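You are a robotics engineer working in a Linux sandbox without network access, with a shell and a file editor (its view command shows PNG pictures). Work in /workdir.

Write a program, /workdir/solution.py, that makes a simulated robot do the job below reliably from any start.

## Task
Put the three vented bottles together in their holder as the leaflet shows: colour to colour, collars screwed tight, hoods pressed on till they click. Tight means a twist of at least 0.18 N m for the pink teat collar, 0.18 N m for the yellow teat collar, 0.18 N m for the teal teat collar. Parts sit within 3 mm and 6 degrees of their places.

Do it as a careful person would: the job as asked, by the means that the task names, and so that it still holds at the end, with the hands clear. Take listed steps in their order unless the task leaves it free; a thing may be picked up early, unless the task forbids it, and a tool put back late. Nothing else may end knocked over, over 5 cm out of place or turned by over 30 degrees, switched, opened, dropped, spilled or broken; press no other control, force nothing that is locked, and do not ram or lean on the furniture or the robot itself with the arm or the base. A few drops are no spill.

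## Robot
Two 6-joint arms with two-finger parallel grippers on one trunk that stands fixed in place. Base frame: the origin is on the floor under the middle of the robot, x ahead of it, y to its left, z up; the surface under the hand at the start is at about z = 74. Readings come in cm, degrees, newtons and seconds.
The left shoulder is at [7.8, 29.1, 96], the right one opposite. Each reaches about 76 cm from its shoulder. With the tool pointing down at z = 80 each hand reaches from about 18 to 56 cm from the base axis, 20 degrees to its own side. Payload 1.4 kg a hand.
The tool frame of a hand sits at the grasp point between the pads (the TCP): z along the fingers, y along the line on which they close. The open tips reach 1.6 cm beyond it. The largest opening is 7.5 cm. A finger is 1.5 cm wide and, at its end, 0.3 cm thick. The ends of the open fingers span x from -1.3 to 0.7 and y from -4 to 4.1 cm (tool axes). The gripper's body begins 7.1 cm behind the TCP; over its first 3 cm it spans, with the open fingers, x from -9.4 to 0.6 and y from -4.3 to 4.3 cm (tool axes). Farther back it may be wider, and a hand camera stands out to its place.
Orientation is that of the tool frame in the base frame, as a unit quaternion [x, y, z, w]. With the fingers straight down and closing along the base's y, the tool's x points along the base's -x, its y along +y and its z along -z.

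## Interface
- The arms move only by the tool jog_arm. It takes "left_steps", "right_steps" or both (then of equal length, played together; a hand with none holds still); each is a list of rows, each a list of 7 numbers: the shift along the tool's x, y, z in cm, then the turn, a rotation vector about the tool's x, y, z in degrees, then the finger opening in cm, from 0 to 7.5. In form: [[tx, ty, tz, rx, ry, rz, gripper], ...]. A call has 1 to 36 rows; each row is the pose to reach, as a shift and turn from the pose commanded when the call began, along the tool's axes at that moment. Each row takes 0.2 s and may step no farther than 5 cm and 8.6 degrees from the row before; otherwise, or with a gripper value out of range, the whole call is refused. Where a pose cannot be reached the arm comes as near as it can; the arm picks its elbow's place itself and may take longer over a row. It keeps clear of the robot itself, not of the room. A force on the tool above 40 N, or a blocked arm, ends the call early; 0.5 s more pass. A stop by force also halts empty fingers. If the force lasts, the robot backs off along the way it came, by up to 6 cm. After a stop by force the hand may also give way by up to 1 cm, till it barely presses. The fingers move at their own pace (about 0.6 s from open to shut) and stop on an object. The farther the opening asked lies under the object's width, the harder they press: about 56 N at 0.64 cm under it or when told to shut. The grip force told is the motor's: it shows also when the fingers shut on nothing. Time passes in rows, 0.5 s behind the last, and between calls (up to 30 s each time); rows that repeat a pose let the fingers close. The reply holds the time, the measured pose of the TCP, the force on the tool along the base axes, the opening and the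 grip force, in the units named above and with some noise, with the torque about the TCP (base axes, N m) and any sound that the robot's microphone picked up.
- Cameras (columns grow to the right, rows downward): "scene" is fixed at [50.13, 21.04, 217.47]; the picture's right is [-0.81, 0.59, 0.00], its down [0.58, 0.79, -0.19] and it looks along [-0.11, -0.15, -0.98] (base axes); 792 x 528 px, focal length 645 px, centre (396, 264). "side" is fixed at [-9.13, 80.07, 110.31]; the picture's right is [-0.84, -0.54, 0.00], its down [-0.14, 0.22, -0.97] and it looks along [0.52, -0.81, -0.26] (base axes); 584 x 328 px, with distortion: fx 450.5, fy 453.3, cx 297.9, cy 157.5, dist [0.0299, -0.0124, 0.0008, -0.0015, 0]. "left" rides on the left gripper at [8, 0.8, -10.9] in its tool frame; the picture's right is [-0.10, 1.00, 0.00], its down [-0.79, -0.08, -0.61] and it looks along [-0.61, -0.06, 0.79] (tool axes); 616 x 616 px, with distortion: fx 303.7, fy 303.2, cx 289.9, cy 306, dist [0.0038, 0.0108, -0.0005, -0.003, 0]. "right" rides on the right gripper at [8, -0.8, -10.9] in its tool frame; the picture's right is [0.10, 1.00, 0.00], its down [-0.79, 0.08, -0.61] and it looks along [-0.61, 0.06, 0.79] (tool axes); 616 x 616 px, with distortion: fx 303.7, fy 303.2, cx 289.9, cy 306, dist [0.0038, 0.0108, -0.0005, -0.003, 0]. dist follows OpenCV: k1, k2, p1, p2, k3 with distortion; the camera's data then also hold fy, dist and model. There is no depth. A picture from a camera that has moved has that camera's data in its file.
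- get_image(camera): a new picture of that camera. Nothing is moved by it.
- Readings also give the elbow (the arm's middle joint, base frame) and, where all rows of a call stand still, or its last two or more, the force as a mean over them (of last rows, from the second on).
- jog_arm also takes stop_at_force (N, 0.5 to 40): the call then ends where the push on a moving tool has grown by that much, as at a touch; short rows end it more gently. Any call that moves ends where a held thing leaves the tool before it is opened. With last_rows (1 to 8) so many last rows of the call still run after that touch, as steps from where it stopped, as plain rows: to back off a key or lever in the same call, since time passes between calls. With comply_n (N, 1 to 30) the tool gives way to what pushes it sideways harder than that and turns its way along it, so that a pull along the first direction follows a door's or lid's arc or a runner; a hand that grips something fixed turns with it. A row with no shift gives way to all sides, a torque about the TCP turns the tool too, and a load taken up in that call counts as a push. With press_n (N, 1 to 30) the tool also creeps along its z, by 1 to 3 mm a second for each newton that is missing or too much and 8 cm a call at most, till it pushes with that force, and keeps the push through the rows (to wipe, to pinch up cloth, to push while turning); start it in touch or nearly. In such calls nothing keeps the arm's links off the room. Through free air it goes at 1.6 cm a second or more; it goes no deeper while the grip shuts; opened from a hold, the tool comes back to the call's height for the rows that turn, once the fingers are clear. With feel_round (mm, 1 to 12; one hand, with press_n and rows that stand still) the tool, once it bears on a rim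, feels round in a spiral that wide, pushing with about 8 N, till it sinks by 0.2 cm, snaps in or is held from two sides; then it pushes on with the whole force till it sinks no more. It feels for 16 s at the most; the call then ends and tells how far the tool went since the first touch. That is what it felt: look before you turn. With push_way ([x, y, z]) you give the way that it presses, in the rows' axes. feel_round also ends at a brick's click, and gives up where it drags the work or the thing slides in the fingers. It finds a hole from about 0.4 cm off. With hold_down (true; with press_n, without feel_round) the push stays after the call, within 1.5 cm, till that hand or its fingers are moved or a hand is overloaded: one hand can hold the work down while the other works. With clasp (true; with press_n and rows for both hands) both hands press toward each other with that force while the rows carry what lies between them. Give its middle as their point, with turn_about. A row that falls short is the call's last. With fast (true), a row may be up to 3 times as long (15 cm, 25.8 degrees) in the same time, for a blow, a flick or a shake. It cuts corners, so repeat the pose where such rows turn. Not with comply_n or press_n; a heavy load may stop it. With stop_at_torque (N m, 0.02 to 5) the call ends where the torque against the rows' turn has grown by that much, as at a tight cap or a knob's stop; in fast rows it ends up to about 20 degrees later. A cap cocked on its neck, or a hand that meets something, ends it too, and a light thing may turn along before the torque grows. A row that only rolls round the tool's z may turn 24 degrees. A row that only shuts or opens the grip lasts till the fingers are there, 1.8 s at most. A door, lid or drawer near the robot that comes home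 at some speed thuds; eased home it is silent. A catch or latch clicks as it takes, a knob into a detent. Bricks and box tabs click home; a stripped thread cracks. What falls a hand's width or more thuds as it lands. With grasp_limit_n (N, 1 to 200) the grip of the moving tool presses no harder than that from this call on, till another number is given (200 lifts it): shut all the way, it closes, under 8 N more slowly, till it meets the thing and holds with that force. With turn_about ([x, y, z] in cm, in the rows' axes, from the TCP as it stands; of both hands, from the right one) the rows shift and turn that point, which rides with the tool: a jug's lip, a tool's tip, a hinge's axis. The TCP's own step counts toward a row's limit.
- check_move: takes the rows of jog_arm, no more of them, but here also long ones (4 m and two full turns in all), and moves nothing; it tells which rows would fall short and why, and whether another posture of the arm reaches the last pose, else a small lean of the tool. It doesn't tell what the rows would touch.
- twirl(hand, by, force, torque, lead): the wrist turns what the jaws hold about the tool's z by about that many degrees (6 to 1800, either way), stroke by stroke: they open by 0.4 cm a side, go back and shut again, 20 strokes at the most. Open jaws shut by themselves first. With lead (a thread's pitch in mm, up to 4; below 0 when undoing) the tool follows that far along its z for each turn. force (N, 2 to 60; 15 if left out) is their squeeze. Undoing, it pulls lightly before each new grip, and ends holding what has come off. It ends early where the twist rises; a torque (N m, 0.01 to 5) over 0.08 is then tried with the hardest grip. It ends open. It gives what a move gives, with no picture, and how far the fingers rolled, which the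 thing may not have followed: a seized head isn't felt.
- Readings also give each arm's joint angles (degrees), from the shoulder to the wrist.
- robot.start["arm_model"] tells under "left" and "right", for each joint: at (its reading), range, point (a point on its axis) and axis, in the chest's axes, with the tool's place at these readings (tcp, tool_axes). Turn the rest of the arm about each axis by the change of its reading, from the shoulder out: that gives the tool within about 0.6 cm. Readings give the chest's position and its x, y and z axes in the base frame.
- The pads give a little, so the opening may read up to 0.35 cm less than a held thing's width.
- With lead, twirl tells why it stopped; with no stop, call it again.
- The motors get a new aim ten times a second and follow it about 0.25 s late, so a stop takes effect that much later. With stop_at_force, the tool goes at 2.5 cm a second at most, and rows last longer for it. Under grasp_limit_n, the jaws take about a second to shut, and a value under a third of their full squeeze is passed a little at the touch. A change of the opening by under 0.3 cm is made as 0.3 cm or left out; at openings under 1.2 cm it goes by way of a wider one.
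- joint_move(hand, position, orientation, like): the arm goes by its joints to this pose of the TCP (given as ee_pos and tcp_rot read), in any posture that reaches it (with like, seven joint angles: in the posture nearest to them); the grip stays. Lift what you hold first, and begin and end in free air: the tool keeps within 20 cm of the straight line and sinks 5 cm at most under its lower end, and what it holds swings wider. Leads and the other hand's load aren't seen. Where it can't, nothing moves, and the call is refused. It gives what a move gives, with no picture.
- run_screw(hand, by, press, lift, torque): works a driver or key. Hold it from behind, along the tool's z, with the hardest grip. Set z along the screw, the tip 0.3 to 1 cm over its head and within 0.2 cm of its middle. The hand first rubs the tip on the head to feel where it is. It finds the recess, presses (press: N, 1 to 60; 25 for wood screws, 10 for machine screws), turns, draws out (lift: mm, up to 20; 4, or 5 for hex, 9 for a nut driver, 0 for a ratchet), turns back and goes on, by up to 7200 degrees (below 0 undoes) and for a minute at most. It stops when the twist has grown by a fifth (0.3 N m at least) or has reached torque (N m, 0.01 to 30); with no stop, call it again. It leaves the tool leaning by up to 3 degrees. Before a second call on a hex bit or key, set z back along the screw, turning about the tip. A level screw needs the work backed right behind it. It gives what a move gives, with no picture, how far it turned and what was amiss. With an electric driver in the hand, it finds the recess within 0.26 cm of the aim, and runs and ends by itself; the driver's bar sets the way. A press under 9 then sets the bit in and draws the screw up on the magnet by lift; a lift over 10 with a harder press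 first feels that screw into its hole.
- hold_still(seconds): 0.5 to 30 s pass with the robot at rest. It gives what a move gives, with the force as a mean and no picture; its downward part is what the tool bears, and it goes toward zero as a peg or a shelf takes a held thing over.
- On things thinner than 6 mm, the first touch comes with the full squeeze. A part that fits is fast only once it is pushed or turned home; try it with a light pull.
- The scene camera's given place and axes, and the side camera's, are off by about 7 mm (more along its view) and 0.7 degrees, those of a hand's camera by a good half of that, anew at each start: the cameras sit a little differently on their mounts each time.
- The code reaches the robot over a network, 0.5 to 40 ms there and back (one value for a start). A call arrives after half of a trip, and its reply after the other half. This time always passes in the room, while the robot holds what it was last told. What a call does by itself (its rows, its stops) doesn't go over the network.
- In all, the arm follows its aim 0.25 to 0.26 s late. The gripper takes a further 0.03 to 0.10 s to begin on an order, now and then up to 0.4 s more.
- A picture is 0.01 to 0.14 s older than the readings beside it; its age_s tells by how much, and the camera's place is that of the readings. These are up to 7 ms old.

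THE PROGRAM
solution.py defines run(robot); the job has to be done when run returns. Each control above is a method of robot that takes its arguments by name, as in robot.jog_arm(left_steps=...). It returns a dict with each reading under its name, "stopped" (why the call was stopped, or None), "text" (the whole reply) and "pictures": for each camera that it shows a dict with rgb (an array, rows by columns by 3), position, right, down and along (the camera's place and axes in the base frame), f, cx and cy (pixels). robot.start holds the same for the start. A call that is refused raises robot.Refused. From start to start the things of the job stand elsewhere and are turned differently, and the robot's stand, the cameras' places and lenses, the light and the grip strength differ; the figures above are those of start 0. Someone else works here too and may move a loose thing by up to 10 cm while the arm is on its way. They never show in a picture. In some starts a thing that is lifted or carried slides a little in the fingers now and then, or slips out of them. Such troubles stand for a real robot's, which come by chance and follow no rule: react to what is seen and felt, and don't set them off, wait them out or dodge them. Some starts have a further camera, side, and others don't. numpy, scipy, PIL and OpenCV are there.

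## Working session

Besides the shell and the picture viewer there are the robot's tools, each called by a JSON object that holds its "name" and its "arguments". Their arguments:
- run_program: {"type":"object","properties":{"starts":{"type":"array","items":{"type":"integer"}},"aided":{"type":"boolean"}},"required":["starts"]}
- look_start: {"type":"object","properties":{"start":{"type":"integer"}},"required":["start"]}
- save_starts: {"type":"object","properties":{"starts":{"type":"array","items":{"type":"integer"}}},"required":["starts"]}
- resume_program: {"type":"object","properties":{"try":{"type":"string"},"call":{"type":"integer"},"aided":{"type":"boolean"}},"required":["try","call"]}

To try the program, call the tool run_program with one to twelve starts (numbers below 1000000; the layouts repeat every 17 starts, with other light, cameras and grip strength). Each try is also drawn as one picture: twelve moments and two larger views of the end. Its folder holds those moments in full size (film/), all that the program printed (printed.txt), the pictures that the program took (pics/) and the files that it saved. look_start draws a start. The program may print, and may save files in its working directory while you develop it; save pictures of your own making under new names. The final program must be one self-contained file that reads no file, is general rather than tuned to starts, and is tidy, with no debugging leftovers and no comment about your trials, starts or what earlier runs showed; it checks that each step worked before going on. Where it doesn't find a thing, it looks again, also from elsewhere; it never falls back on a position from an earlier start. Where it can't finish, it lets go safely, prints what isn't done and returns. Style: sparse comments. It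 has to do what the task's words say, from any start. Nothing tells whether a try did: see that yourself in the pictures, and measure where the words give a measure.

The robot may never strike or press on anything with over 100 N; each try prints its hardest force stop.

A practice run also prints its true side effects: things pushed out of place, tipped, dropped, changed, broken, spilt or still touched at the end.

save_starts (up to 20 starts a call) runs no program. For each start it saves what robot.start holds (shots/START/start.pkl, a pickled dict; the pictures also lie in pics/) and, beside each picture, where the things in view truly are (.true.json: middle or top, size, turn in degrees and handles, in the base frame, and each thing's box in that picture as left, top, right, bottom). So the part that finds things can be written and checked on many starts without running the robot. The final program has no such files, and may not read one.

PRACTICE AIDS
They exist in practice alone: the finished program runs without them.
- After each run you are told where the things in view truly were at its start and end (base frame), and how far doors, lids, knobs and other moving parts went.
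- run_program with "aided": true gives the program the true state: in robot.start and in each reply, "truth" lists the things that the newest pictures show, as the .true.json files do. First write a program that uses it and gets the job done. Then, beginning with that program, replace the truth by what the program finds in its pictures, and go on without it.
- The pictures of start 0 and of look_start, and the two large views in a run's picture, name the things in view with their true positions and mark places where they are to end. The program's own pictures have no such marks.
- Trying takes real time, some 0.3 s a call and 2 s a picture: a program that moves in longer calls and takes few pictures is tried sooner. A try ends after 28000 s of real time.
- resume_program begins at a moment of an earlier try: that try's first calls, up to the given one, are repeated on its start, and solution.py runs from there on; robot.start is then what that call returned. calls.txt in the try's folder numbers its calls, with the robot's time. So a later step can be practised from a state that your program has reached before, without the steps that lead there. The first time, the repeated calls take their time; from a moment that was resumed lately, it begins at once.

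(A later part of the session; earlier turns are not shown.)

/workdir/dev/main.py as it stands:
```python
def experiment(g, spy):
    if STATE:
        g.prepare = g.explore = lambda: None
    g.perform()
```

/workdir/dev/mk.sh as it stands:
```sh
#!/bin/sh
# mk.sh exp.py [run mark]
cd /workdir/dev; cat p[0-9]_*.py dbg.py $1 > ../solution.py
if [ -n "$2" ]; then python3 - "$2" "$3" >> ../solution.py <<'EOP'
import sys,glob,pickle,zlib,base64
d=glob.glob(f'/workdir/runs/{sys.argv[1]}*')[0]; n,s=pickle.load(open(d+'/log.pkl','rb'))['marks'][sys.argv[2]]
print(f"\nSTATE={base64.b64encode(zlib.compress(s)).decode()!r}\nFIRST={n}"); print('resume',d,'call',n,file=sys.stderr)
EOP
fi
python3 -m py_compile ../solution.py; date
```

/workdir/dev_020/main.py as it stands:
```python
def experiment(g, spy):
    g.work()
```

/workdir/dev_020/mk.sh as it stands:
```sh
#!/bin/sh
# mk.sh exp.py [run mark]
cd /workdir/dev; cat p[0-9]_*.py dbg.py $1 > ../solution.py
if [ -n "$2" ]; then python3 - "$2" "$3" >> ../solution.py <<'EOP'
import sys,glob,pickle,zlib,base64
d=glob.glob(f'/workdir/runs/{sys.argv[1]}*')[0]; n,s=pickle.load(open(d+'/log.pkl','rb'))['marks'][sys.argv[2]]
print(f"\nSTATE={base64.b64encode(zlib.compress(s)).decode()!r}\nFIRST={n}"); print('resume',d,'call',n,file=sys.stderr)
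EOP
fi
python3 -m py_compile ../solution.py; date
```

{"name": "run_program", "arguments": {"starts": [49,50,51,52,53,54,55,56,57,58,59,60]}}

```text
start 49: the program ran to its end; ended at 1123 s after 562 calls; force stops 0; side effects: none; picture: runs/025_start49/film.png
truly, at the start (base frame, cm): bottle holder middle [43.5, 0.2, 75.8], turned -62.0 degrees; pink vented bottle middle [39.7, 37.2, 79.2], turned -96.0 degrees; vent tube middle [49.2, 38.5, 80.2], turned -93.0 degrees; yellow vented bottle middle [38.5, 22.5, 79.2], turned -117.0 degrees; vent tube middle [48.9, 33.1, 80.2], turned -93.0 degrees; teal vented bottle middle [25.5, 27.8, 79.2], turned -41.0 degrees; vent tube middle [48.6, 27.6, 80.2], turned -93.0 degrees; pink teat collar middle [32.3, -34.2, 76.6], turned 21.0 degrees; pink bottle hood middle [51.8, -16.8, 76.3], turned 5.0 degrees; yellow teat collar middle [28.9, -14.5, 76.6], turned -18.0 degrees; yellow bottle hood middle [49.5, -32.3, 76.3], turned -27.0 degrees; teal teat collar middle [32.6, -22.0, 76.6], turned -2.0 degrees; teal bottle hood middle [61.1, -22.7, 76.3], turned 22.0 degrees; drying stand middle [48.9, 33.1, 78.8], turned -93.0 degrees
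truly, at the end (base frame, cm): bottle holder middle [43.5, 0.2, 75.8], turned -62.0 degrees; pink vented bottle middle [39.6, 7.3, 80.3], turned -147.0 degrees; vent tube middle [39.6, 7.2, 82.0], turned -143.0 degrees; yellow vented bottle middle [43.4, 0.1, 80.3], turned 132.0 degrees; vent tube middle [47.2, -6.7, 82.0], turned 77.0 degrees; teal vented bottle middle [47.3, -6.8, 80.3], turned -89.0 degrees; vent tube middle [43.4, 0.2, 82.0], turned 160.0 degrees; pink teat collar middle [39.6, 7.3, 86.9], turned -159.0 degrees; pink bottle hood middle [39.6, 7.3, 88.0], turned 33.0 degrees; yellow teat collar middle [43.4, 0.1, 86.9], turned 4.0 degrees; yellow bottle hood middle [43.4, 0.1, 88.0], turned 56.0 degrees; teal teat collar middle [47.3, -6.8, 86.9], turned 72.0 degrees; teal bottle hood middle [47.3, -6.8, 88.0], turned 85.0 degrees; drying stand middle [48.9, 33.1, 78.8], turned -93.0 degrees
All three bottles are put together.

start 50: the program ran to its end; ended at 1071 s after 548 calls; force stops 0; side effects: none; picture: runs/025_start50/film.png
truly, at the start (base frame, cm): bottle holder middle [39.5, 1.0, 75.8], turned -93.0 degrees; pink vented bottle middle [40.1, 25.7, 79.2], turned -84.0 degrees; vent tube middle [52.4, 36.6, 80.2], turned -97.0 degrees; yellow vented bottle middle [30.3, 21.3, 79.2], turned -56.0 degrees; vent tube middle [51.8, 31.1, 80.2], turned -97.0 degrees; teal vented bottle middle [36.8, 35.3, 79.2], turned -67.0 degrees; vent tube middle [51.1, 25.7, 80.2], turned -97.0 degrees; pink teat collar middle [33.6, -33.2, 76.6], turned 30.0 degrees; pink bottle hood middle [52.9, -17.7, 76.3], turned 28.0 degrees; yellow teat collar middle [24.3, -14.1, 76.6], turned -14.0 degrees; yellow bottle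 hood middle [52.4, -34.3, 76.3], turned 23.0 degrees; teal teat collar middle [37.2, -20.0, 76.6], turned 17.0 degrees; teal bottle hood middle [49.3, -27.0, 76.3], turned 11.0 degrees; drying stand middle [51.8, 31.1, 78.8], turned -97.0 degrees
truly, at the end (base frame, cm): bottle holder middle [39.4, 1.0, 75.8], turned -93.0 degrees; pink vented bottle middle [39.9, 9.1, 80.3], turned -175.0 degrees; vent tube middle [39.9, 9.0, 82.0], turned 178.0 degrees; yellow vented bottle middle [39.4, 1.2, 80.3], turned -138.0 degrees; vent tube middle [39.2, -7.1, 82.0], turned 171.0 degrees; teal vented bottle middle [39.1, -7.1, 80.3], turned -116.0 degrees; vent tube middle [39.3, 1.1, 82.0], turned -180.0 degrees; pink teat collar middle [39.9, 9.1, 86.9], turned 154.0 degrees; pink bottle hood middle [39.9, 9.1, 88.0], turned 61.0 degrees; yellow teat collar middle [39.4, 1.2, 86.9], turned 42.0 degrees; yellow bottle hood middle [39.4, 1.2, 88.0], turned 109.0 degrees; teal teat collar middle [39.1, -7.1, 86.9], turned 164.0 degrees; teal bottle hood middle [39.1, -7.1, 88.0], turned 51.0 degrees; drying stand middle [51.7, 31.2, 78.8], turned -97.0 degrees
All three bottles are put together.

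start 51: the program ran to its end; ended at 1138 s after 568 calls; force stops 0; side effects: none; picture: runs/025_start51/film.png
truly, at the start (base frame, cm): bottle holder middle [43.8, 3.2, 75.8], turned -118.0 degrees; pink vented bottle middle [38.4, 27.5, 79.2], turned -104.0 degrees; vent tube middle [47.6, 40.5, 80.2], turned -91.0 degrees; yellow vented bottle middle [26.8, 21.9, 79.2], turned -70.0 degrees; vent tube middle [47.6, 35.0, 80.2], turned -91.0 degrees; teal vented bottle middle [25.9, 36.5, 79.2], turned -63.0 degrees; vent tube middle [47.5, 29.5, 80.2], turned -91.0 degrees; pink teat collar middle [22.6, -25.9, 76.6], turned -4.0 degrees; pink bottle hood middle [42.6, -14.4, 76.3], turned -16.0 degrees; yellow teat collar middle [31.8, -15.1, 76.6], turned 30.0 degrees; yellow bottle hood middle [50.1, -35.3, 76.3], turned -37.0 degrees; teal teat collar middle [31.9, -26.9, 76.6], turned -22.0 degrees; teal bottle hood middle [52.9, -21.4, 76.3], turned 18.0 degrees; drying stand middle [47.6, 35.0, 78.8], turned -91.0 degrees; leaflet middle [68.9, 6.5, 87.3], turned -86.0 degrees
truly, at the end (base frame, cm): bottle holder middle [43.8, 3.2, 75.8], turned -118.0 degrees; pink vented bottle middle [47.5, 10.4, 80.3], turned -180.0 degrees; vent tube middle [47.6, 10.3, 82.0], turned -125.0 degrees; yellow vented bottle middle [43.8, 3.3, 80.3], turned -172.0 degrees; vent tube middle [39.9, -3.9, 82.0], turned 135.0 degrees; teal vented bottle middle [39.9, -3.9, 80.3], turned 173.0 degrees; vent tube middle [43.7, 3.2, 82.0], turned 150.0 degrees; pink teat collar middle [47.5, 10.4, 86.9], turned 50.0 degrees; pink bottle hood middle [47.5, 10.4, 88.0], turned -23.0 degrees; yellow teat collar middle [43.8, 3.3, 86.9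], turned 59.0 degrees; yellow bottle hood middle [43.8, 3.3, 88.0], turned -1.0 degrees; teal teat collar middle [39.9, -3.9, 86.9], turned 158.0 degrees; teal bottle hood middle [39.9, -3.9, 88.0], turned 34.0 degrees; drying stand middle [47.6, 35.0, 78.8], turned -91.0 degrees
All three bottles are put together.

start 52: the program ran to its end; ended at 1080 s after 547 calls; force stops 0; side effects: none; picture: runs/025_start52/film.png
truly, at the start (base frame, cm): bottle holder middle [46.0, 2.3, 75.8], turned -94.0 degrees; pink vented bottle middle [37.4, 34.7, 79.2], turned -112.0 degrees; vent tube middle [48.8, 31.6, 80.2], turned -84.0 degrees; yellow vented bottle middle [30.7, 26.6, 79.2], turned -94.0 degrees; vent tube middle [49.4, 26.2, 80.2], turned -84.0 degrees; teal vented bottle middle [25.0, 38.0, 79.2], turned -89.0 degrees; vent tube middle [50.0, 20.7, 80.2], turned -84.0 degrees; pink teat collar middle [36.6, -38.4, 76.6], turned -9.0 degrees; pink bottle hood middle [43.9, -16.9, 76.3], turned 6.0 degrees; yellow teat collar middle [34.0, -15.3, 76.6], turned 37.0 degrees; yellow bottle hood middle [37.7, -25.0, 76.3], turned 1.0 degrees; teal teat collar middle [25.9, -23.0, 76.6], turned 19.0 degrees; teal bottle hood middle [54.7, -24.1, 76.3], turned 11.0 degrees; drying stand middle [49.4, 26.2, 78.8], turned -84.0 degrees; leaflet middle [70.7, 4.3, 87.3], turned -78.0 degrees
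truly, at the end (base frame, cm): bottle holder middle [46.0, 2.3, 75.8], turned -94.0 degrees; pink vented bottle middle [46.5, 10.3, 80.3], turned 125.0 degrees; vent tube middle [45.5, -5.9, 82.0], turned -84.0 degrees; yellow vented bottle middle [45.9, 2.3, 80.3], turned -166.0 degrees; vent tube middle [45.9, 2.2, 82.0], turned -127.0 degrees; teal vented bottle middle [45.5, -5.8, 80.3], turned 148.0 degrees; vent tube middle [46.6, 10.2, 82.0], turned -154.0 degrees; pink teat collar middle [46.5, 10.3, 86.9], turned 123.0 degrees; pink bottle hood middle [46.5, 10.3, 88.0], turned 43.0 degrees; yellow teat collar middle [45.9, 2.3, 86.9], turned 137.0 degrees; yellow bottle hood middle [45.9, 2.3, 88.0], turned 42.0 degrees; teal teat collar middle [45.5, -5.8, 86.9], turned 112.0 degrees; teal bottle hood middle [45.5, -5.8, 88.0], turned 47.0 degrees; drying stand middle [49.3, 26.3, 78.8], turned -84.0 degrees
All three bottles are put together.

start 53: the program ran to its end; ended at 1062 s after 533 calls; force stops 0; side effects: none; picture: runs/025_start53/film.png
truly, at the start (base frame, cm): bottle holder middle [44.4, 5.9, 75.8], turned -76.0 degrees; pink vented bottle middle [41.4, 35.0, 79.2], turned -113.0 degrees; vent tube middle [53.6, 40.9, 80.2], turned -73.0 degrees; yellow vented bottle middle [25.2, 20.0, 79.2], turned -104.0 degrees; vent tube middle [55.3, 35.7, 80.2], turned -73.0 degrees; teal vented bottle middle [29.4, 36.7, 79.2], turned -63.0 degrees; vent tube middle [56.9, 30.4, 80.2], turned -73.0 degrees; pink teat collar middle [33.8, -33.4, 76.6], turned 26.0 degrees; pink bottle hood middle [51.9, -17.3, 76.3], turned 33.0 degrees; yellow teat collar middle [25.4, -10.2, 76.6], turned 37.0 degrees;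 yellow bottle hood middle [43.3, -36.2, 76.3], turned -32.0 degrees; teal teat collar middle [34.9, -19.4, 76.6], turned 39.0 degrees; teal bottle hood middle [49.8, -24.8, 76.3], turned 4.0 degrees; drying stand middle [55.3, 35.7, 78.8], turned -73.0 degrees; leaflet middle [70.0, -8.4, 87.3], turned -79.0 degrees
truly, at the end (base frame, cm): bottle holder middle [44.4, 5.9, 75.8], turned -76.0 degrees; pink vented bottle middle [42.3, 13.7, 80.3], turned 149.0 degrees; vent tube middle [44.2, 6.0, 82.0], turned -126.0 degrees; yellow vented bottle middle [44.3, 6.0, 80.3], turned -125.0 degrees; vent tube middle [42.3, 13.7, 82.0], turned -148.0 degrees; teal vented bottle middle [46.4, -1.8, 80.3], turned -125.0 degrees; vent tube middle [46.4, -1.8, 82.0], turned -57.0 degrees; pink teat collar middle [42.3, 13.7, 86.9], turned -179.0 degrees; pink bottle hood middle [42.3, 13.7, 88.0], turned 48.0 degrees; yellow teat collar middle [44.3, 6.0, 86.9], turned 111.0 degrees; yellow bottle hood middle [44.3, 6.0, 88.0], turned 50.0 degrees; teal teat collar middle [46.4, -1.8, 86.9], turned -160.0 degrees; teal bottle hood middle [46.4, -1.8, 88.0], turned 52.0 degrees; drying stand middle [55.1, 35.7, 78.8], turned -73.0 degrees
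All three bottles are put together.

start 54: the program ran to its end; ended at 1046 s after 526 calls; force stops 0; side effects: none; picture: runs/025_start54/film.png
truly, at the start (base frame, cm): bottle holder middle [36.6, 3.5, 75.8], turned -98.0 degrees; pink vented bottle middle [41.1, 34.8, 79.2], turned -149.0 degrees; vent tube middle [50.3, 32.3, 80.2], turned -83.0 degrees; yellow vented bottle middle [23.4, 20.4, 79.2], turned -84.0 degrees; vent tube middle [51.0, 26.9, 80.2], turned -83.0 degrees; teal vented bottle middle [29.5, 33.8, 79.2], turned -59.0 degrees; vent tube middle [51.7, 21.4, 80.2], turned -83.0 degrees; pink teat collar middle [29.7, -30.4, 76.6], turned 6.0 degrees; pink bottle hood middle [53.2, -10.3, 76.3], turned -33.0 degrees; yellow teat collar middle [36.1, -15.7, 76.6], turned -29.0 degrees; yellow bottle hood middle [49.7, -34.0, 76.3], turned 16.0 degrees; teal teat collar middle [24.6, -17.5, 76.6], turned 14.0 degrees; teal bottle hood middle [60.9, -24.0, 76.3], turned -19.0 degrees; drying stand middle [51.0, 26.9, 78.8], turned -83.0 degrees; leaflet middle [70.7, 8.7, 87.3], turned -96.0 degrees
truly, at the end (base frame, cm): bottle holder middle [36.6, 3.5, 75.8], turned -98.0 degrees; pink vented bottle middle [37.7, 11.4, 80.3], turned 91.0 degrees; vent tube middle [36.5, 3.6, 82.0], turned 175.0 degrees; yellow vented bottle middle [36.5, 3.6, 80.3], turned -112.0 degrees; vent tube middle [35.5, -4.4, 82.0], turned -74.0 degrees; teal vented bottle middle [35.5, -4.4, 80.3], turned -144.0 degrees; vent tube middle [37.7, 11.4, 82.0], turned -155.0 degrees; pink teat collar middle [37.7, 11.4, 86.9], turned 148.0 degrees; pink bottle hood middle [37.7, 11.4, 88.0], turned -5.0 degrees; yellow teat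 collar middle [36.5, 3.6, 86.9], turned 51.0 degrees; yellow bottle hood middle [36.5, 3.6, 88.0], turned 57.0 degrees; teal teat collar middle [35.5, -4.4, 86.9], turned 88.0 degrees; teal bottle hood middle [35.5, -4.4, 88.0], turned 14.0 degrees; drying stand middle [51.0, 27.0, 78.8], turned -83.0 degrees
All three bottles are put together.

start 55: the program ran to its end; ended at 1163 s after 548 calls; force stops 0; side effects: none; picture: runs/025_start55/film.png
truly, at the start (base frame, cm): bottle holder middle [46.0, 1.9, 75.8], turned -60.0 degrees; pink vented bottle middle [39.8, 20.4, 79.2], turned -75.0 degrees; vent tube middle [55.2, 36.4, 80.2], turned -105.0 degrees; yellow vented bottle middle [36.0, 28.1, 79.2], turned -82.0 degrees; vent tube middle [53.8, 31.1, 80.2], turned -105.0 degrees; teal vented bottle middle [28.3, 41.2, 79.2], turned -102.0 degrees; vent tube middle [52.3, 25.8, 80.2], turned -105.0 degrees; pink teat collar middle [31.4, -34.8, 76.6], turned 14.0 degrees; pink bottle hood middle [51.0, -18.3, 76.3], turned 9.0 degrees; yellow teat collar middle [29.1, -12.0, 76.6], turned -24.0 degrees; yellow bottle hood middle [52.4, -36.1, 76.3], turned -13.0 degrees; teal teat collar middle [36.0, -19.6, 76.6], turned 7.0 degrees; teal bottle hood middle [59.3, -21.5, 76.3], turned -23.0 degrees; drying stand middle [53.8, 31.1, 78.8], turned -105.0 degrees
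truly, at the end (base frame, cm): bottle holder middle [46.0, 1.9, 75.8], turned -60.0 degrees; pink vented bottle middle [41.9, 8.8, 80.3], turned -107.0 degrees; vent tube middle [46.0, 1.9, 82.0], turned -151.0 degrees; yellow vented bottle middle [46.0, 1.9, 80.3], turned -105.0 degrees; vent tube middle [41.3, -43.7, 76.3], turned 67.0 degrees; teal vented bottle middle [39.7, -43.0, 76.4], turned 67.0 degrees; vent tube middle [42.0, 8.8, 82.0], turned -146.0 degrees; pink teat collar middle [41.9, 8.8, 86.9], turned -151.0 degrees; pink bottle hood middle [41.9, 8.8, 88.0], turned 82.0 degrees; yellow teat collar middle [46.0, 1.9, 86.9], turned 107.0 degrees; yellow bottle hood middle [46.0, 1.9, 88.0], turned 61.0 degrees; teal teat collar middle [45.8, -45.6, 76.4], turned 67.0 degrees; teal bottle hood middle [59.3, -21.5, 76.3], turned -23.0 degrees; drying stand middle [53.6, 31.2, 78.8], turned -105.0 degrees
A step went wrong: the left hand stopped short: out of reach.
A step went wrong: the left hand stopped short: out of reach.
A step went wrong: the left hand stopped short: out of reach.
A step went wrong: the teal bottle cannot be brought to its place as it is held.
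A step went wrong: the left hand stopped short: out of reach.
A step went wrong: the teal bottle cannot be brought to its place as it is held.
A step went wrong: the left hand stopped short: out of reach.
A step went wrong: the teal bottle cannot be brought to its place as it is held.
A step went wrong: the left hand stopped short: out of reach.
A step went wrong: the teal bottle cannot be brought to its place as it is held.
Not done: the teal bottle is not in its place; the teal hood is not in its place.

start 56: the program ran to its end; ended at 1086 s after 546 calls; force stops 0; side effects: none; picture: runs/025_start56/film.png
truly, at the start (base frame, cm): bottle holder middle [42.6, 4.7, 75.8], turned -97.0 degrees; pink vented bottle middle [36.6, 37.0, 79.2], turned -103.0 degrees; vent tube middle [48.6, 33.7, 80.2], turned -76.0 degrees; yellow vented bottle middle [25.0, 21.6, 79.2], turned -60.0 degrees; vent tube middle [50.0, 28.3, 80.2], turned -76.0 degrees; teal vented bottle middle [26.6, 35.7, 79.2], turned -59.0 degrees; vent tube middle [51.4, 23.0, 80.2], turned -76.0 degrees; pink teat collar middle [25.1, -35.2, 76.6], turned 37.0 degrees; pink bottle hood middle [54.4, -17.4, 76.3], turned 24.0 degrees; yellow teat collar middle [29.6, -13.3, 76.6], turned 7.0 degrees; yellow bottle hood middle [35.1, -29.3, 76.3], turned -1.0 degrees; teal teat collar middle [26.7, -21.7, 76.6], turned 5.0 degrees; teal bottle hood middle [54.8, -24.4, 76.3], turned 0.0 degrees; drying stand middle [50.0, 28.3, 78.8], turned -76.0 degrees; leaflet middle [70.3, 0.0, 87.3], turned -92.0 degrees
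truly, at the end (base frame, cm): bottle holder middle [42.6, 4.7, 75.8], turned -97.0 degrees; pink vented bottle middle [43.5, 12.6, 80.3], turned 121.0 degrees; vent tube middle [43.6, 12.6, 82.0], turned -174.0 degrees; yellow vented bottle middle [42.5, 4.8, 80.3], turned -107.0 degrees; vent tube middle [42.5, 4.7, 82.0], turned -124.0 degrees; teal vented bottle middle [41.5, -3.2, 80.3], turned -173.0 degrees; vent tube middle [41.5, -3.2, 82.0], turned -83.0 degrees; pink teat collar middle [43.5, 12.6, 86.9], turned -151.0 degrees; pink bottle hood middle [43.5, 12.6, 88.0], turned -7.0 degrees; yellow teat collar middle [42.5, 4.8, 86.9], turned 62.0 degrees; yellow bottle hood middle [42.5, 4.8, 88.0], turned 42.0 degrees; teal teat collar middle [41.5, -3.2, 86.9], turned 103.0 degrees; teal bottle hood middle [41.5, -3.2, 88.0], turned 30.0 degrees; drying stand middle [49.9, 28.4, 78.8], turned -75.0 degrees
All three bottles are put together.

start 57: the program ran to its end; ended at 1108 s after 556 calls; force stops 0; side effects: none; picture: runs/025_start57/film.png
truly, at the start (base frame, cm): bottle holder middle [41.8, 6.3, 75.8], turned -60.0 degrees; pink vented bottle middle [39.0, 26.1, 79.2], turned -108.0 degrees; vent tube middle [49.7, 42.9, 80.2], turned -86.0 degrees; yellow vented bottle middle [23.8, 22.7, 79.2], turned -69.0 degrees; vent tube middle [50.1, 37.5, 80.2], turned -86.0 degrees; teal vented bottle middle [25.6, 33.9, 79.2], turned -44.0 degrees; vent tube middle [50.6, 32.0, 80.2], turned -86.0 degrees; pink teat collar middle [31.8, -33.1, 76.6], turned 16.0 degrees; pink bottle hood middle [38.6, -13.4, 76.3], turned -12.0 degrees; yellow teat collar middle [29.9, -15.7, 76.6], turned -18.0 degrees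; yellow bottle hood middle [48.8, -32.4, 76.3], turned 30.0 degrees; teal teat collar middle [33.5, -23.8, 76.6], turned 37.0 degrees; teal bottle hood middle [46.8, -14.0, 76.3], turned -11.0 degrees; drying stand middle [50.1, 37.5, 78.8], turned -86.0 degrees
truly, at the end (base frame, cm): bottle holder middle [41.8, 6.3, 75.8], turned -61.0 degrees; pink vented bottle middle [37.9, 13.3, 80.3], turned -153.0 degrees; vent tube middle [38.0, 13.3, 82.0], turned -145.0 degrees; yellow vented bottle middle [41.8, 6.2, 80.3], turned -34.0 degrees; vent tube middle [41.7, 6.2, 82.0], turned -174.0 degrees; teal vented bottle middle [45.8, -0.6, 80.3], turned -122.0 degrees; vent tube middle [45.7, -0.6, 82.0], turned -138.0 degrees; pink teat collar middle [37.9, 13.3, 86.9], turned -162.0 degrees; pink bottle hood middle [37.9, 13.3, 88.0], turned 45.0 degrees; yellow teat collar middle [41.8, 6.2, 86.9], turned 85.0 degrees; yellow bottle hood middle [41.8, 6.2, 88.0], turned 111.0 degrees; teal teat collar middle [45.8, -0.6, 86.9], turned -122.0 degrees; teal bottle hood middle [45.8, -0.6, 88.0], turned 35.0 degrees; drying stand middle [50.0, 37.5, 78.8], turned -86.0 degrees
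All three bottles are put together.

start 58: the program ran to its end; ended at 1131 s after 577 calls; force stops 0; side effects: none; picture: runs/025_start58/film.png
truly, at the start (base frame, cm): bottle holder middle [44.0, 5.1, 75.8], turned -68.0 degrees; pink vented bottle middle [36.2, 35.6, 79.2], turned -98.0 degrees; vent tube middle [49.3, 41.9, 80.2], turned -74.0 degrees; yellow vented bottle middle [30.0, 21.9, 79.2], turned -96.0 degrees; vent tube middle [50.8, 36.6, 80.2], turned -74.0 degrees; teal vented bottle middle [25.9, 33.0, 79.2], turned -56.0 degrees; vent tube middle [52.3, 31.3, 80.2], turned -74.0 degrees; pink teat collar middle [39.9, -25.9, 76.6], turned -5.0 degrees; pink bottle hood middle [54.6, -13.6, 76.3], turned -7.0 degrees; yellow teat collar middle [23.8, -14.3, 76.6], turned 18.0 degrees; yellow bottle hood middle [54.6, -35.2, 76.3], turned 22.0 degrees; teal teat collar middle [33.9, -15.0, 76.6], turned -29.0 degrees; teal bottle hood middle [55.1, -22.3, 76.3], turned 25.0 degrees; drying stand middle [50.8, 36.6, 78.8], turned -74.0 degrees
truly, at the end (base frame, cm): bottle holder middle [43.9, 5.1, 75.8], turned -68.0 degrees; pink vented bottle middle [40.9, 12.5, 80.3], turned -168.0 degrees; vent tube middle [46.9, -2.2, 82.0], turned -76.0 degrees; yellow vented bottle middle [43.9, 5.1, 80.3], turned -126.0 degrees; vent tube middle [40.9, 12.5, 82.0], turned -134.0 degrees; teal vented bottle middle [46.8, -2.2, 80.3], turned -140.0 degrees; vent tube middle [44.0, 5.2, 82.0], turned -92.0 degrees; pink teat collar middle [40.9, 12.5, 86.9], turned 136.0 degrees; pink bottle hood middle [40.9, 12.5, 88.0], turned 65.0 degrees; yellow teat collar middle [43.9, 5.1, 86.9], turned 87.0 degrees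; yellow bottle hood middle [43.9, 5.1, 88.0], turned 119.0 degrees; teal teat collar middle [46.8, -2.2, 86.9], turned 134.0 degrees; teal bottle hood middle [46.8, -2.2, 88.0], turned 80.0 degrees; drying stand middle [50.7, 36.7, 78.8], turned -75.0 degrees
All three bottles are put together.

start 59: the program ran to its end; ended at 1062 s after 540 calls; force stops 0; side effects: none; picture: runs/025_start59/film.png
truly, at the start (base frame, cm): bottle holder middle [41.9, -0.3, 75.8], turned -88.0 degrees; pink vented bottle middle [43.1, 23.5, 79.2], turned -150.0 degrees; vent tube middle [55.0, 36.8, 80.2], turned -98.0 degrees; yellow vented bottle middle [33.3, 26.1, 79.2], turned -114.0 degrees; vent tube middle [54.2, 31.3, 80.2], turned -98.0 degrees; teal vented bottle middle [32.8, 35.8, 79.2], turned -85.0 degrees; vent tube middle [53.4, 25.9, 80.2], turned -98.0 degrees; pink teat collar middle [31.3, -35.5, 76.6], turned 35.0 degrees; pink bottle hood middle [39.4, -18.7, 76.3], turned -17.0 degrees; yellow teat collar middle [29.6, -14.6, 76.6], turned -18.0 degrees; yellow bottle hood middle [42.2, -26.9, 76.3], turned -19.0 degrees; teal teat collar middle [31.9, -25.8, 76.6], turned -28.0 degrees; teal bottle hood middle [52.3, -27.5, 76.3], turned -14.0 degrees; drying stand middle [54.2, 31.3, 78.8], turned -98.0 degrees
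truly, at the end (base frame, cm): bottle holder middle [41.9, -0.3, 75.8], turned -88.0 degrees; pink vented bottle middle [41.5, 7.8, 80.3], turned 110.0 degrees; vent tube middle [41.5, 7.8, 82.0], turned 122.0 degrees; yellow vented bottle middle [42.0, -0.3, 80.3], turned -160.0 degrees; vent tube middle [42.3, -8.2, 82.0], turned -151.0 degrees; teal vented bottle middle [42.3, -8.2, 80.3], turned -112.0 degrees; vent tube middle [42.0, -0.4, 82.0], turned -137.0 degrees; pink teat collar middle [41.5, 7.8, 86.9], turned -180.0 degrees; pink bottle hood middle [41.5, 7.8, 88.0], turned -30.0 degrees; yellow teat collar middle [42.0, -0.3, 86.9], turned 106.0 degrees; yellow bottle hood middle [42.0, -0.3, 88.0], turned 26.0 degrees; teal teat collar middle [42.3, -8.2, 86.9], turned 112.0 degrees; teal bottle hood middle [42.3, -8.2, 88.0], turned 25.0 degrees; drying stand middle [53.7, 30.8, 78.8], turned -97.0 degrees
A step went wrong: the vent for the teal bottle was not gripped.
All three bottles are put together.

start 60: the program ran to its end; ended at 1107 s after 564 calls; force stops 0; side effects: none; picture: runs/025_start60/film.png
truly, at the start (base frame, cm): bottle holder middle [39.5, 4.2, 75.8], turned -81.0 degrees; pink vented bottle middle [37.9, 37.9, 79.2], turned -99.0 degrees; vent tube middle [53.9, 41.4, 80.2], turned -99.0 degrees; yellow vented bottle middle [40.5, 29.8, 79.2], turned -101.0 degrees; vent tube middle [53.0, 36.0, 80.2], turned -99.0 degrees; teal vented bottle middle [28.1, 25.1, 79.2], turned -75.0 degrees; vent tube middle [52.2, 30.5, 80.2], turned -99.0 degrees; pink teat collar middle [24.5, -27.8, 76.6], turned -7.0 degrees; pink bottle hood middle [42.4, -14.2, 76.3], turned -4.0 degrees;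 yellow teat collar middle [25.0, -13.4, 76.6], turned 2.0 degrees; yellow bottle hood middle [32.0, -29.1, 76.3], turned -26.0 degrees; teal teat collar middle [22.5, -21.1, 76.6], turned -3.0 degrees; teal bottle hood middle [50.7, -17.5, 76.3], turned 9.0 degrees; drying stand middle [53.0, 36.0, 78.8], turned -99.0 degrees; leaflet middle [72.4, 1.9, 87.3], turned -78.0 degrees
truly, at the end (base frame, cm): bottle holder middle [39.5, 4.2, 75.8], turned -81.0 degrees; pink vented bottle middle [38.1, 12.2, 80.3], turned 162.0 degrees; vent tube middle [38.2, 12.2, 82.0], turned 170.0 degrees; yellow vented bottle middle [39.5, 4.3, 80.3], turned -154.0 degrees; vent tube middle [39.5, 4.4, 82.0], turned 150.0 degrees; teal vented bottle middle [40.8, -3.7, 80.3], turned -63.0 degrees; vent tube middle [40.8, -3.7, 82.0], turned -163.0 degrees; pink teat collar middle [38.1, 12.2, 86.9], turned -160.0 degrees; pink bottle hood middle [38.1, 12.2, 88.0], turned -17.0 degrees; yellow teat collar middle [39.5, 4.3, 86.9], turned 73.0 degrees; yellow bottle hood middle [39.5, 4.3, 88.0], turned 30.0 degrees; teal teat collar middle [40.8, -3.7, 86.9], turned 102.0 degrees; teal bottle hood middle [40.8, -3.7, 88.0], turned 48.0 degrees; drying stand middle [53.0, 36.0, 78.8], turned -99.0 degrees
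All three bottles are put together.
```

View /workdir/runs/025_start55/film.png

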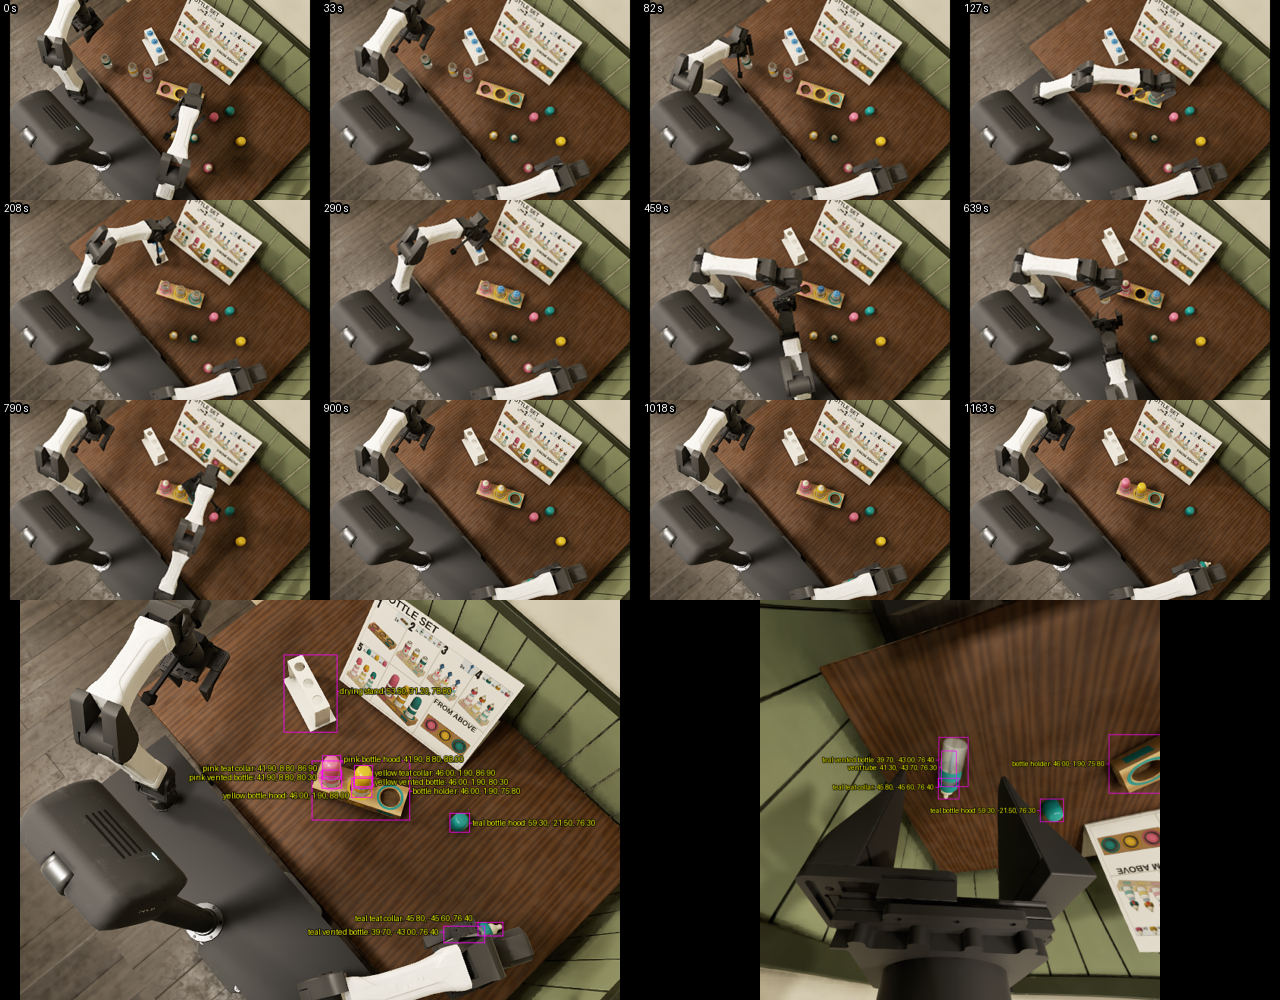

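```bash
cd /workdir/runs; ls 025_start55 025_start55/film; sed -n 395,470p 025_start55/calls.txt | tr '\n' ';'; ls 025_start55/pics | tail -75 | tr '\n' ' '
```

```text
025_start55:
calls.txt
film
film.png
pics
printed.txt
solution.py

025_start55/film:
00_0s.png
01_33s.png
02_82s.png
03_127s.png
04_208s.png
05_290s.png
06_459s.png
07_639s.png
08_790s.png
09_900s.png
10_1018s.png
11_1163s.png
395 812.8 s jog_arm;396 818.6 s jog_arm;397 824.6 s jog_arm;398 824.6 s get_image;399 826.7 s jog_arm;400 828.7 s jog_arm;401 830.6 s jog_arm;402 831.8 s jog_arm;403 832.9 s jog_arm;404 834.1 s jog_arm;405 835.2 s jog_arm;406 837.2 s jog_arm;407 843.2 s jog_arm;408 846.8 s jog_arm;409 846.8 s get_image;410 852.2 s jog_arm;411 853.2 s jog_arm;412 853.9 s joint_move;413 855.5 s jog_arm;414 856.4 s jog_arm;415 857.6 s jog_arm;416 864.0 s jog_arm;417 870.0 s jog_arm;418 870.0 s get_image;419 876.5 s jog_arm;420 876.6 s get_image;421 882.0 s jog_arm;422 882.9 s jog_arm;423 883.7 s joint_move;424 885.2 s jog_arm;425 886.2 s jog_arm;426 887.3 s jog_arm;427 893.7 s jog_arm;428 899.5 s jog_arm;429 899.5 s get_image;430 906.1 s jog_arm;431 906.1 s get_image;432 911.5 s jog_arm;433 912.5 s jog_arm;434 913.2 s joint_move;435 914.8 s jog_arm;436 915.7 s jog_arm;437 916.9 s jog_arm;438 923.3 s jog_arm;439 929.0 s jog_arm;440 929.1 s get_image;441 935.7 s jog_arm;442 935.8 s get_image;443 941.2 s jog_arm;444 942.2 s jog_arm;445 942.9 s joint_move;446 944.5 s jog_arm;447 945.4 s jog_arm;448 946.6 s jog_arm;449 953.0 s jog_arm;450 958.8 s jog_arm;451 958.8 s get_image;452 965.5 s jog_arm;453 965.5 s get_image;454 970.9 s jog_arm;455 971.9 s jog_arm;456 972.6 s joint_move;457 974.2 s jog_arm;458 975.1 s jog_arm;459 976.3 s jog_arm;460 982.7 s jog_arm;461 988.5 s jog_arm;462 988.5 s get_image;463 995.2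 s jog_arm;464 995.2 s get_image;465 1000.6 s jog_arm;466 1001.6 s jog_arm;467 1002.4 s joint_move;468 1003.9 s jog_arm;469 1004.9 s jog_arm;470 1006.0 s jog_arm;401_right.png 403_left.json 403_left.png 407_right.json 407_right.png 408_left.json 408_left.png 413_right.json 413_right.png 414_left.json 414_left.png 417_right.json 417_right.png 447_left.json 447_left.png 459_right.json 459_right.png 468_scene.json 468_scene.png 470_right.json 470_right.png 479_scene.json 479_scene.png 481_right.json 481_right.png 490_scene.json 490_scene.png 492_right.json 492_right.png 501_scene.json 501_scene.png 503_right.json 503_right.png 512_scene.json 512_scene.png 514_right.json 514_right.png 523_scene.json 523_scene.png 525_right.json 525_right.png 531_right.json 531_right.png 533_left.json 533_left.png 536_right.json 536_right.png 537_left.json 537_left.png 543_right.json 543_right.png 544_left.json 544_left.png 547_left.json 547_left.png 560_left.json 560_left.png 563_right.json 563_right.png 569_right.json 569_right.png 571_left.json 571_left.png 574_right.json 574_right.png 575_left.json 575_left.png 581_right.json 581_right.png 582_left.json 582_left.png 586_left.json 586_left.png 599_left.json 599_left.png 
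```

```bash
cd /workdir/dev; ./mk.sh main.py
```

```text
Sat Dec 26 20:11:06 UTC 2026
```

{"name": "run_program", "arguments": {"starts": [55,59,61,62,63,64], "aided": true}}

```text
start 55: the program ran to its end; ended at 1121 s after 558 calls; force stops 0; side effects: none; picture: runs/026_start55/film.png
truly, at the start (base frame, cm): bottle holder middle [46.0, 1.9, 75.8], turned -60.0 degrees; pink vented bottle middle [39.8, 20.4, 79.2], turned -75.0 degrees; vent tube middle [55.2, 36.4, 80.2], turned -105.0 degrees; yellow vented bottle middle [36.0, 28.1, 79.2], turned -82.0 degrees; vent tube middle [53.8, 31.1, 80.2], turned -105.0 degrees; teal vented bottle middle [28.3, 41.2, 79.2], turned -102.0 degrees; vent tube middle [52.3, 25.8, 80.2], turned -105.0 degrees; pink teat collar middle [31.4, -34.8, 76.6], turned 14.0 degrees; pink bottle hood middle [51.0, -18.3, 76.3], turned 9.0 degrees; yellow teat collar middle [29.1, -12.0, 76.6], turned -24.0 degrees; yellow bottle hood middle [52.4, -36.1, 76.3], turned -13.0 degrees; teal teat collar middle [36.0, -19.6, 76.6], turned 7.0 degrees; teal bottle hood middle [59.3, -21.5, 76.3], turned -23.0 degrees; drying stand middle [53.8, 31.1, 78.8], turned -105.0 degrees
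truly, at the end (base frame, cm): bottle holder middle [46.0, 1.9, 75.8], turned -60.0 degrees; pink vented bottle middle [41.8, 8.9, 80.3], turned -105.0 degrees; vent tube middle [45.9, 1.9, 82.0], turned -151.0 degrees; yellow vented bottle middle [45.8, 1.9, 80.3], turned -104.0 degrees; vent tube middle [50.0, -5.0, 82.0], turned 100.0 degrees; teal vented bottle middle [50.0, -5.0, 80.3], turned 108.0 degrees; vent tube middle [41.9, 8.9, 82.0], turned -148.0 degrees; pink teat collar middle [41.8, 8.9, 86.9], turned -161.0 degrees; pink bottle hood middle [41.8, 8.9, 88.0], turned 76.0 degrees; yellow teat collar middle [45.8, 1.9, 86.9], turned 107.0 degrees; yellow bottle hood middle [45.8, 1.9, 88.0], turned 82.0 degrees; teal teat collar middle [50.0, -5.0, 86.9], turned 116.0 degrees; teal bottle hood middle [50.0, -5.0, 88.0], turned 22.0 degrees; drying stand middle [53.8, 31.1, 78.8], turned -104.0 degrees
All three bottles are put together.

start 59: the program ran to its end; ended at 1033 s after 530 calls; force stops 0; side effects: none; picture: runs/026_start59/film.png
truly, at the start (base frame, cm): bottle holder middle [41.9, -0.3, 75.8], turned -88.0 degrees; pink vented bottle middle [43.1, 23.5, 79.2], turned -150.0 degrees; vent tube middle [55.0, 36.8, 80.2], turned -98.0 degrees; yellow vented bottle middle [33.3, 26.1, 79.2], turned -114.0 degrees; vent tube middle [54.2, 31.3, 80.2], turned -98.0 degrees; teal vented bottle middle [32.8, 35.8, 79.2], turned -85.0 degrees; vent tube middle [53.4, 25.9, 80.2], turned -98.0 degrees; pink teat collar middle [31.3, -35.5, 76.6], turned 35.0 degrees; pink bottle hood middle [39.4, -18.7, 76.3], turned -17.0 degrees; yellow teat collar middle [29.6, -14.6, 76.6], turned -18.0 degrees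; yellow bottle hood middle [42.2, -26.9, 76.3], turned -19.0 degrees; teal teat collar middle [31.9, -25.8, 76.6], turned -28.0 degrees; teal bottle hood middle [52.3, -27.5, 76.3], turned -14.0 degrees; drying stand middle [54.2, 31.3, 78.8], turned -98.0 degrees
truly, at the end (base frame, cm): bottle holder middle [41.9, -0.3, 75.8], turned -88.0 degrees; pink vented bottle middle [41.5, 7.7, 80.3], turned 119.0 degrees; vent tube middle [41.5, 7.8, 82.0], turned 174.0 degrees; yellow vented bottle middle [42.0, -0.2, 80.3], turned -173.0 degrees; vent tube middle [42.3, -8.3, 82.0], turned 169.0 degrees; teal vented bottle middle [42.3, -8.3, 80.3], turned -102.0 degrees; vent tube middle [42.0, -0.2, 82.0], turned -142.0 degrees; pink teat collar middle [41.5, 7.7, 86.9], turned -169.0 degrees; pink bottle hood middle [41.5, 7.7, 88.0], turned -21.0 degrees; yellow teat collar middle [42.0, -0.2, 86.9], turned 95.0 degrees; yellow bottle hood middle [42.0, -0.2, 88.0], turned 27.0 degrees; teal teat collar middle [42.3, -8.3, 86.9], turned 122.0 degrees; teal bottle hood middle [42.3, -8.3, 88.0], turned 25.0 degrees; drying stand middle [54.1, 31.4, 78.8], turned -98.0 degrees
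All three bottles are put together.

start 61: the program ran to its end; ended at 1078 s after 543 calls; force stops 0; side effects: none; picture: runs/026_start61/film.png
truly, at the start (base frame, cm): bottle holder middle [41.1, 3.3, 75.8], turned -85.0 degrees; pink vented bottle middle [42.7, 29.6, 79.2], turned -110.0 degrees; vent tube middle [52.1, 38.6, 80.2], turned -91.0 degrees; yellow vented bottle middle [34.5, 23.6, 79.2], turned -122.0 degrees; vent tube middle [52.0, 33.1, 80.2], turned -91.0 degrees; teal vented bottle middle [30.4, 36.6, 79.2], turned -41.0 degrees; vent tube middle [52.0, 27.6, 80.2], turned -91.0 degrees; pink teat collar middle [25.2, -28.8, 76.6], turned 9.0 degrees; pink bottle hood middle [50.6, -11.8, 76.3], turned -2.0 degrees; yellow teat collar middle [27.6, -13.9, 76.6], turned -23.0 degrees; yellow bottle hood middle [44.7, -32.7, 76.3], turned 23.0 degrees; teal teat collar middle [37.0, -18.0, 76.6], turned -34.0 degrees; teal bottle hood middle [54.6, -24.0, 76.3], turned 19.0 degrees; drying stand middle [52.0, 33.1, 78.8], turned -91.0 degrees; leaflet middle [73.6, -5.5, 87.3], turned -76.0 degrees
truly, at the end (base frame, cm): bottle holder middle [41.1, 3.3, 75.8], turned -85.0 degrees; pink vented bottle middle [40.2, 11.3, 80.3], turned 162.0 degrees; vent tube middle [41.0, 3.4, 82.0], turned 179.0 degrees; yellow vented bottle middle [41.0, 3.4, 80.3], turned 148.0 degrees; vent tube middle [42.0, -4.5, 82.0], turned 174.0 degrees; teal vented bottle middle [42.0, -4.6, 80.3], turned -108.0 degrees; vent tube middle [40.2, 11.3, 82.0], turned -159.0 degrees; pink teat collar middle [40.2, 11.3, 86.9], turned 72.0 degrees; pink bottle hood middle [40.2, 11.3, 88.0], turned 65.0 degrees; yellow teat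 collar middle [41.0, 3.4, 86.9], turned 42.0 degrees; yellow bottle hood middle [41.0, 3.4, 88.0], turned 85.0 degrees; teal teat collar middle [42.0, -4.6, 86.9], turned 128.0 degrees; teal bottle hood middle [42.0, -4.6, 88.0], turned 57.0 degrees; drying stand middle [52.0, 33.2, 78.8], turned -91.0 degrees
All three bottles are put together.

start 62: the program ran to its end; ended at 1054 s after 538 calls; force stops 0; side effects: none; picture: runs/026_start62/film.png
truly, at the start (base frame, cm): bottle holder middle [37.4, 3.8, 75.8], turned -101.0 degrees; pink vented bottle middle [43.2, 35.8, 79.2], turned -133.0 degrees; vent tube middle [53.1, 38.7, 80.2], turned -78.0 degrees; yellow vented bottle middle [35.5, 21.0, 79.2], turned -81.0 degrees; vent tube middle [54.3, 33.3, 80.2], turned -78.0 degrees; teal vented bottle middle [29.6, 40.6, 79.2], turned -86.0 degrees; vent tube middle [55.5, 27.9, 80.2], turned -78.0 degrees; pink teat collar middle [41.8, -25.5, 76.6], turned -11.0 degrees; pink bottle hood middle [40.9, -15.4, 76.3], turned -5.0 degrees; yellow teat collar middle [26.4, -15.1, 76.6], turned 31.0 degrees; yellow bottle hood middle [48.9, -34.5, 76.3], turned -16.0 degrees; teal teat collar middle [22.6, -22.8, 76.6], turned 0.0 degrees; teal bottle hood middle [60.8, -13.8, 76.3], turned 13.0 degrees; drying stand middle [54.3, 33.3, 78.8], turned -78.0 degrees
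truly, at the end (base frame, cm): bottle holder middle [37.4, 3.8, 75.8], turned -101.0 degrees; pink vented bottle middle [38.9, 11.7, 80.3], turned 91.0 degrees; vent tube middle [38.9, 11.7, 82.0], turned 177.0 degrees; yellow vented bottle middle [37.4, 3.8, 80.3], turned 172.0 degrees; vent tube middle [37.3, 3.9, 82.0], turned 138.0 degrees; teal vented bottle middle [35.8, -4.0, 80.3], turned 175.0 degrees; vent tube middle [35.9, -4.0, 82.0], turned -92.0 degrees; pink teat collar middle [38.9, 11.7, 86.9], turned 69.0 degrees; pink bottle hood middle [38.9, 11.7, 88.0], turned 11.0 degrees; yellow teat collar middle [37.4, 3.8, 86.9], turned 61.0 degrees; yellow bottle hood middle [37.4, 3.8, 88.0], turned 25.0 degrees; teal teat collar middle [35.8, -4.0, 86.9], turned 63.0 degrees; teal bottle hood middle [35.8, -4.0, 88.0], turned 36.0 degrees; drying stand middle [54.2, 33.4, 78.8], turned -77.0 degrees
All three bottles are put together.

start 63: the program ran to its end; ended at 1110 s after 555 calls; force stops 0; side effects: none; picture: runs/026_start63/film.png
truly, at the start (base frame, cm): bottle holder middle [44.2, 2.2, 75.8], turned -111.0 degrees; pink vented bottle middle [37.6, 37.0, 79.2], turned -96.0 degrees; vent tube middle [57.6, 34.3, 80.2], turned -96.0 degrees; yellow vented bottle middle [29.5, 25.3, 79.2], turned -110.0 degrees; vent tube middle [57.0, 28.8, 80.2], turned -96.0 degrees; teal vented bottle middle [30.3, 39.3, 79.2], turned -88.0 degrees; vent tube middle [56.4, 23.4, 80.2], turned -96.0 degrees; pink teat collar middle [28.4, -33.9, 76.6], turned -20.0 degrees; pink bottle hood middle [47.8, -16.0, 76.3], turned 15.0 degrees; yellow teat collar middle [32.4, -17.0, 76.6], turned 1.0 degrees; yellow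 bottle hood middle [46.4, -32.3, 76.3], turned -1.0 degrees; teal teat collar middle [36.7, -24.1, 76.6], turned -9.0 degrees; teal bottle hood middle [55.6, -26.3, 76.3], turned -16.0 degrees
truly, at the end (base frame, cm): bottle holder middle [44.2, 2.2, 75.8], turned -111.0 degrees; pink vented bottle middle [47.0, 9.5, 80.3], turned 179.0 degrees; vent tube middle [47.1, 9.5, 82.0], turned -123.0 degrees; yellow vented bottle middle [44.1, 2.2, 80.3], turned 137.0 degrees; vent tube middle [41.1, -5.2, 82.0], turned 155.0 degrees; teal vented bottle middle [41.1, -5.2, 80.3], turned -131.0 degrees; vent tube middle [44.1, 2.2, 82.0], turned 159.0 degrees; pink teat collar middle [47.0, 9.5, 86.9], turned -163.0 degrees; pink bottle hood middle [47.0, 9.5, 88.0], turned 31.0 degrees; yellow teat collar middle [44.1, 2.2, 86.9], turned 102.0 degrees; yellow bottle hood middle [44.1, 2.2, 88.0], turned 33.0 degrees; teal teat collar middle [41.1, -5.2, 86.9], turned 106.0 degrees; teal bottle hood middle [41.1, -5.2, 88.0], turned 15.0 degrees; drying stand middle [56.5, 29.1, 78.8], turned -95.0 degrees
All three bottles are put together.

start 64: the program ran to its end; ended at 1151 s after 586 calls; force stops 0; side effects: none; picture: runs/026_start64/film.png
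truly, at the start (base frame, cm): bottle holder middle [41.8, 5.5, 75.8], turned -108.0 degrees; pink vented bottle middle [42.1, 35.9, 79.2], turned -151.0 degrees; vent tube middle [59.0, 37.0, 80.2], turned -73.0 degrees; yellow vented bottle middle [33.0, 24.1, 79.2], turned -80.0 degrees; vent tube middle [60.6, 31.7, 80.2], turned -73.0 degrees; teal vented bottle middle [26.0, 32.3, 79.2], turned -44.0 degrees; vent tube middle [62.2, 26.5, 80.2], turned -73.0 degrees; pink teat collar middle [29.5, -31.6, 76.6], turned 13.0 degrees; pink bottle hood middle [50.0, -17.6, 76.3], turned 13.0 degrees; yellow teat collar middle [27.9, -16.4, 76.6], turned 9.0 degrees; yellow bottle hood middle [44.6, -35.9, 76.3], turned 38.0 degrees; teal teat collar middle [38.3, -18.4, 76.6], turned -28.0 degrees; teal bottle hood middle [40.6, -26.0, 76.3], turned 4.0 degrees; drying stand middle [60.6, 31.7, 78.8], turned -73.0 degrees
truly, at the end (base frame, cm): bottle holder middle [41.8, 5.5, 75.8], turned -108.0 degrees; pink vented bottle middle [44.3, 13.2, 80.3], turned 63.0 degrees; vent tube middle [44.2, 13.2, 82.0], turned -177.0 degrees; yellow vented bottle middle [41.7, 5.6, 80.3], turned 158.0 degrees; vent tube middle [39.5, -2.3, 82.0], turned -118.0 degrees; teal vented bottle middle [39.5, -2.3, 80.3], turned -175.0 degrees; vent tube middle [41.8, 5.6, 82.0], turned 178.0 degrees; pink teat collar middle [44.3, 13.2, 86.9], turned 149.0 degrees; pink bottle hood middle [44.3, 13.2, 88.0], turned 50.0 degrees; yellow teat collar middle [41.7, 5.6, 86.9], turned 31.0 degrees; yellow bottle hood middle [41.7, 5.6, 88.0], turned 82.0 degrees; teal teat collar middle [39.5, -2.3, 86.9], turned 131.0 degrees; teal bottle hood middle [39.5, -2.3, 88.0], turned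 29.0 degrees; drying stand middle [60.4, 31.9, 78.8], turned -74.0 degrees
All three bottles are put together.
```

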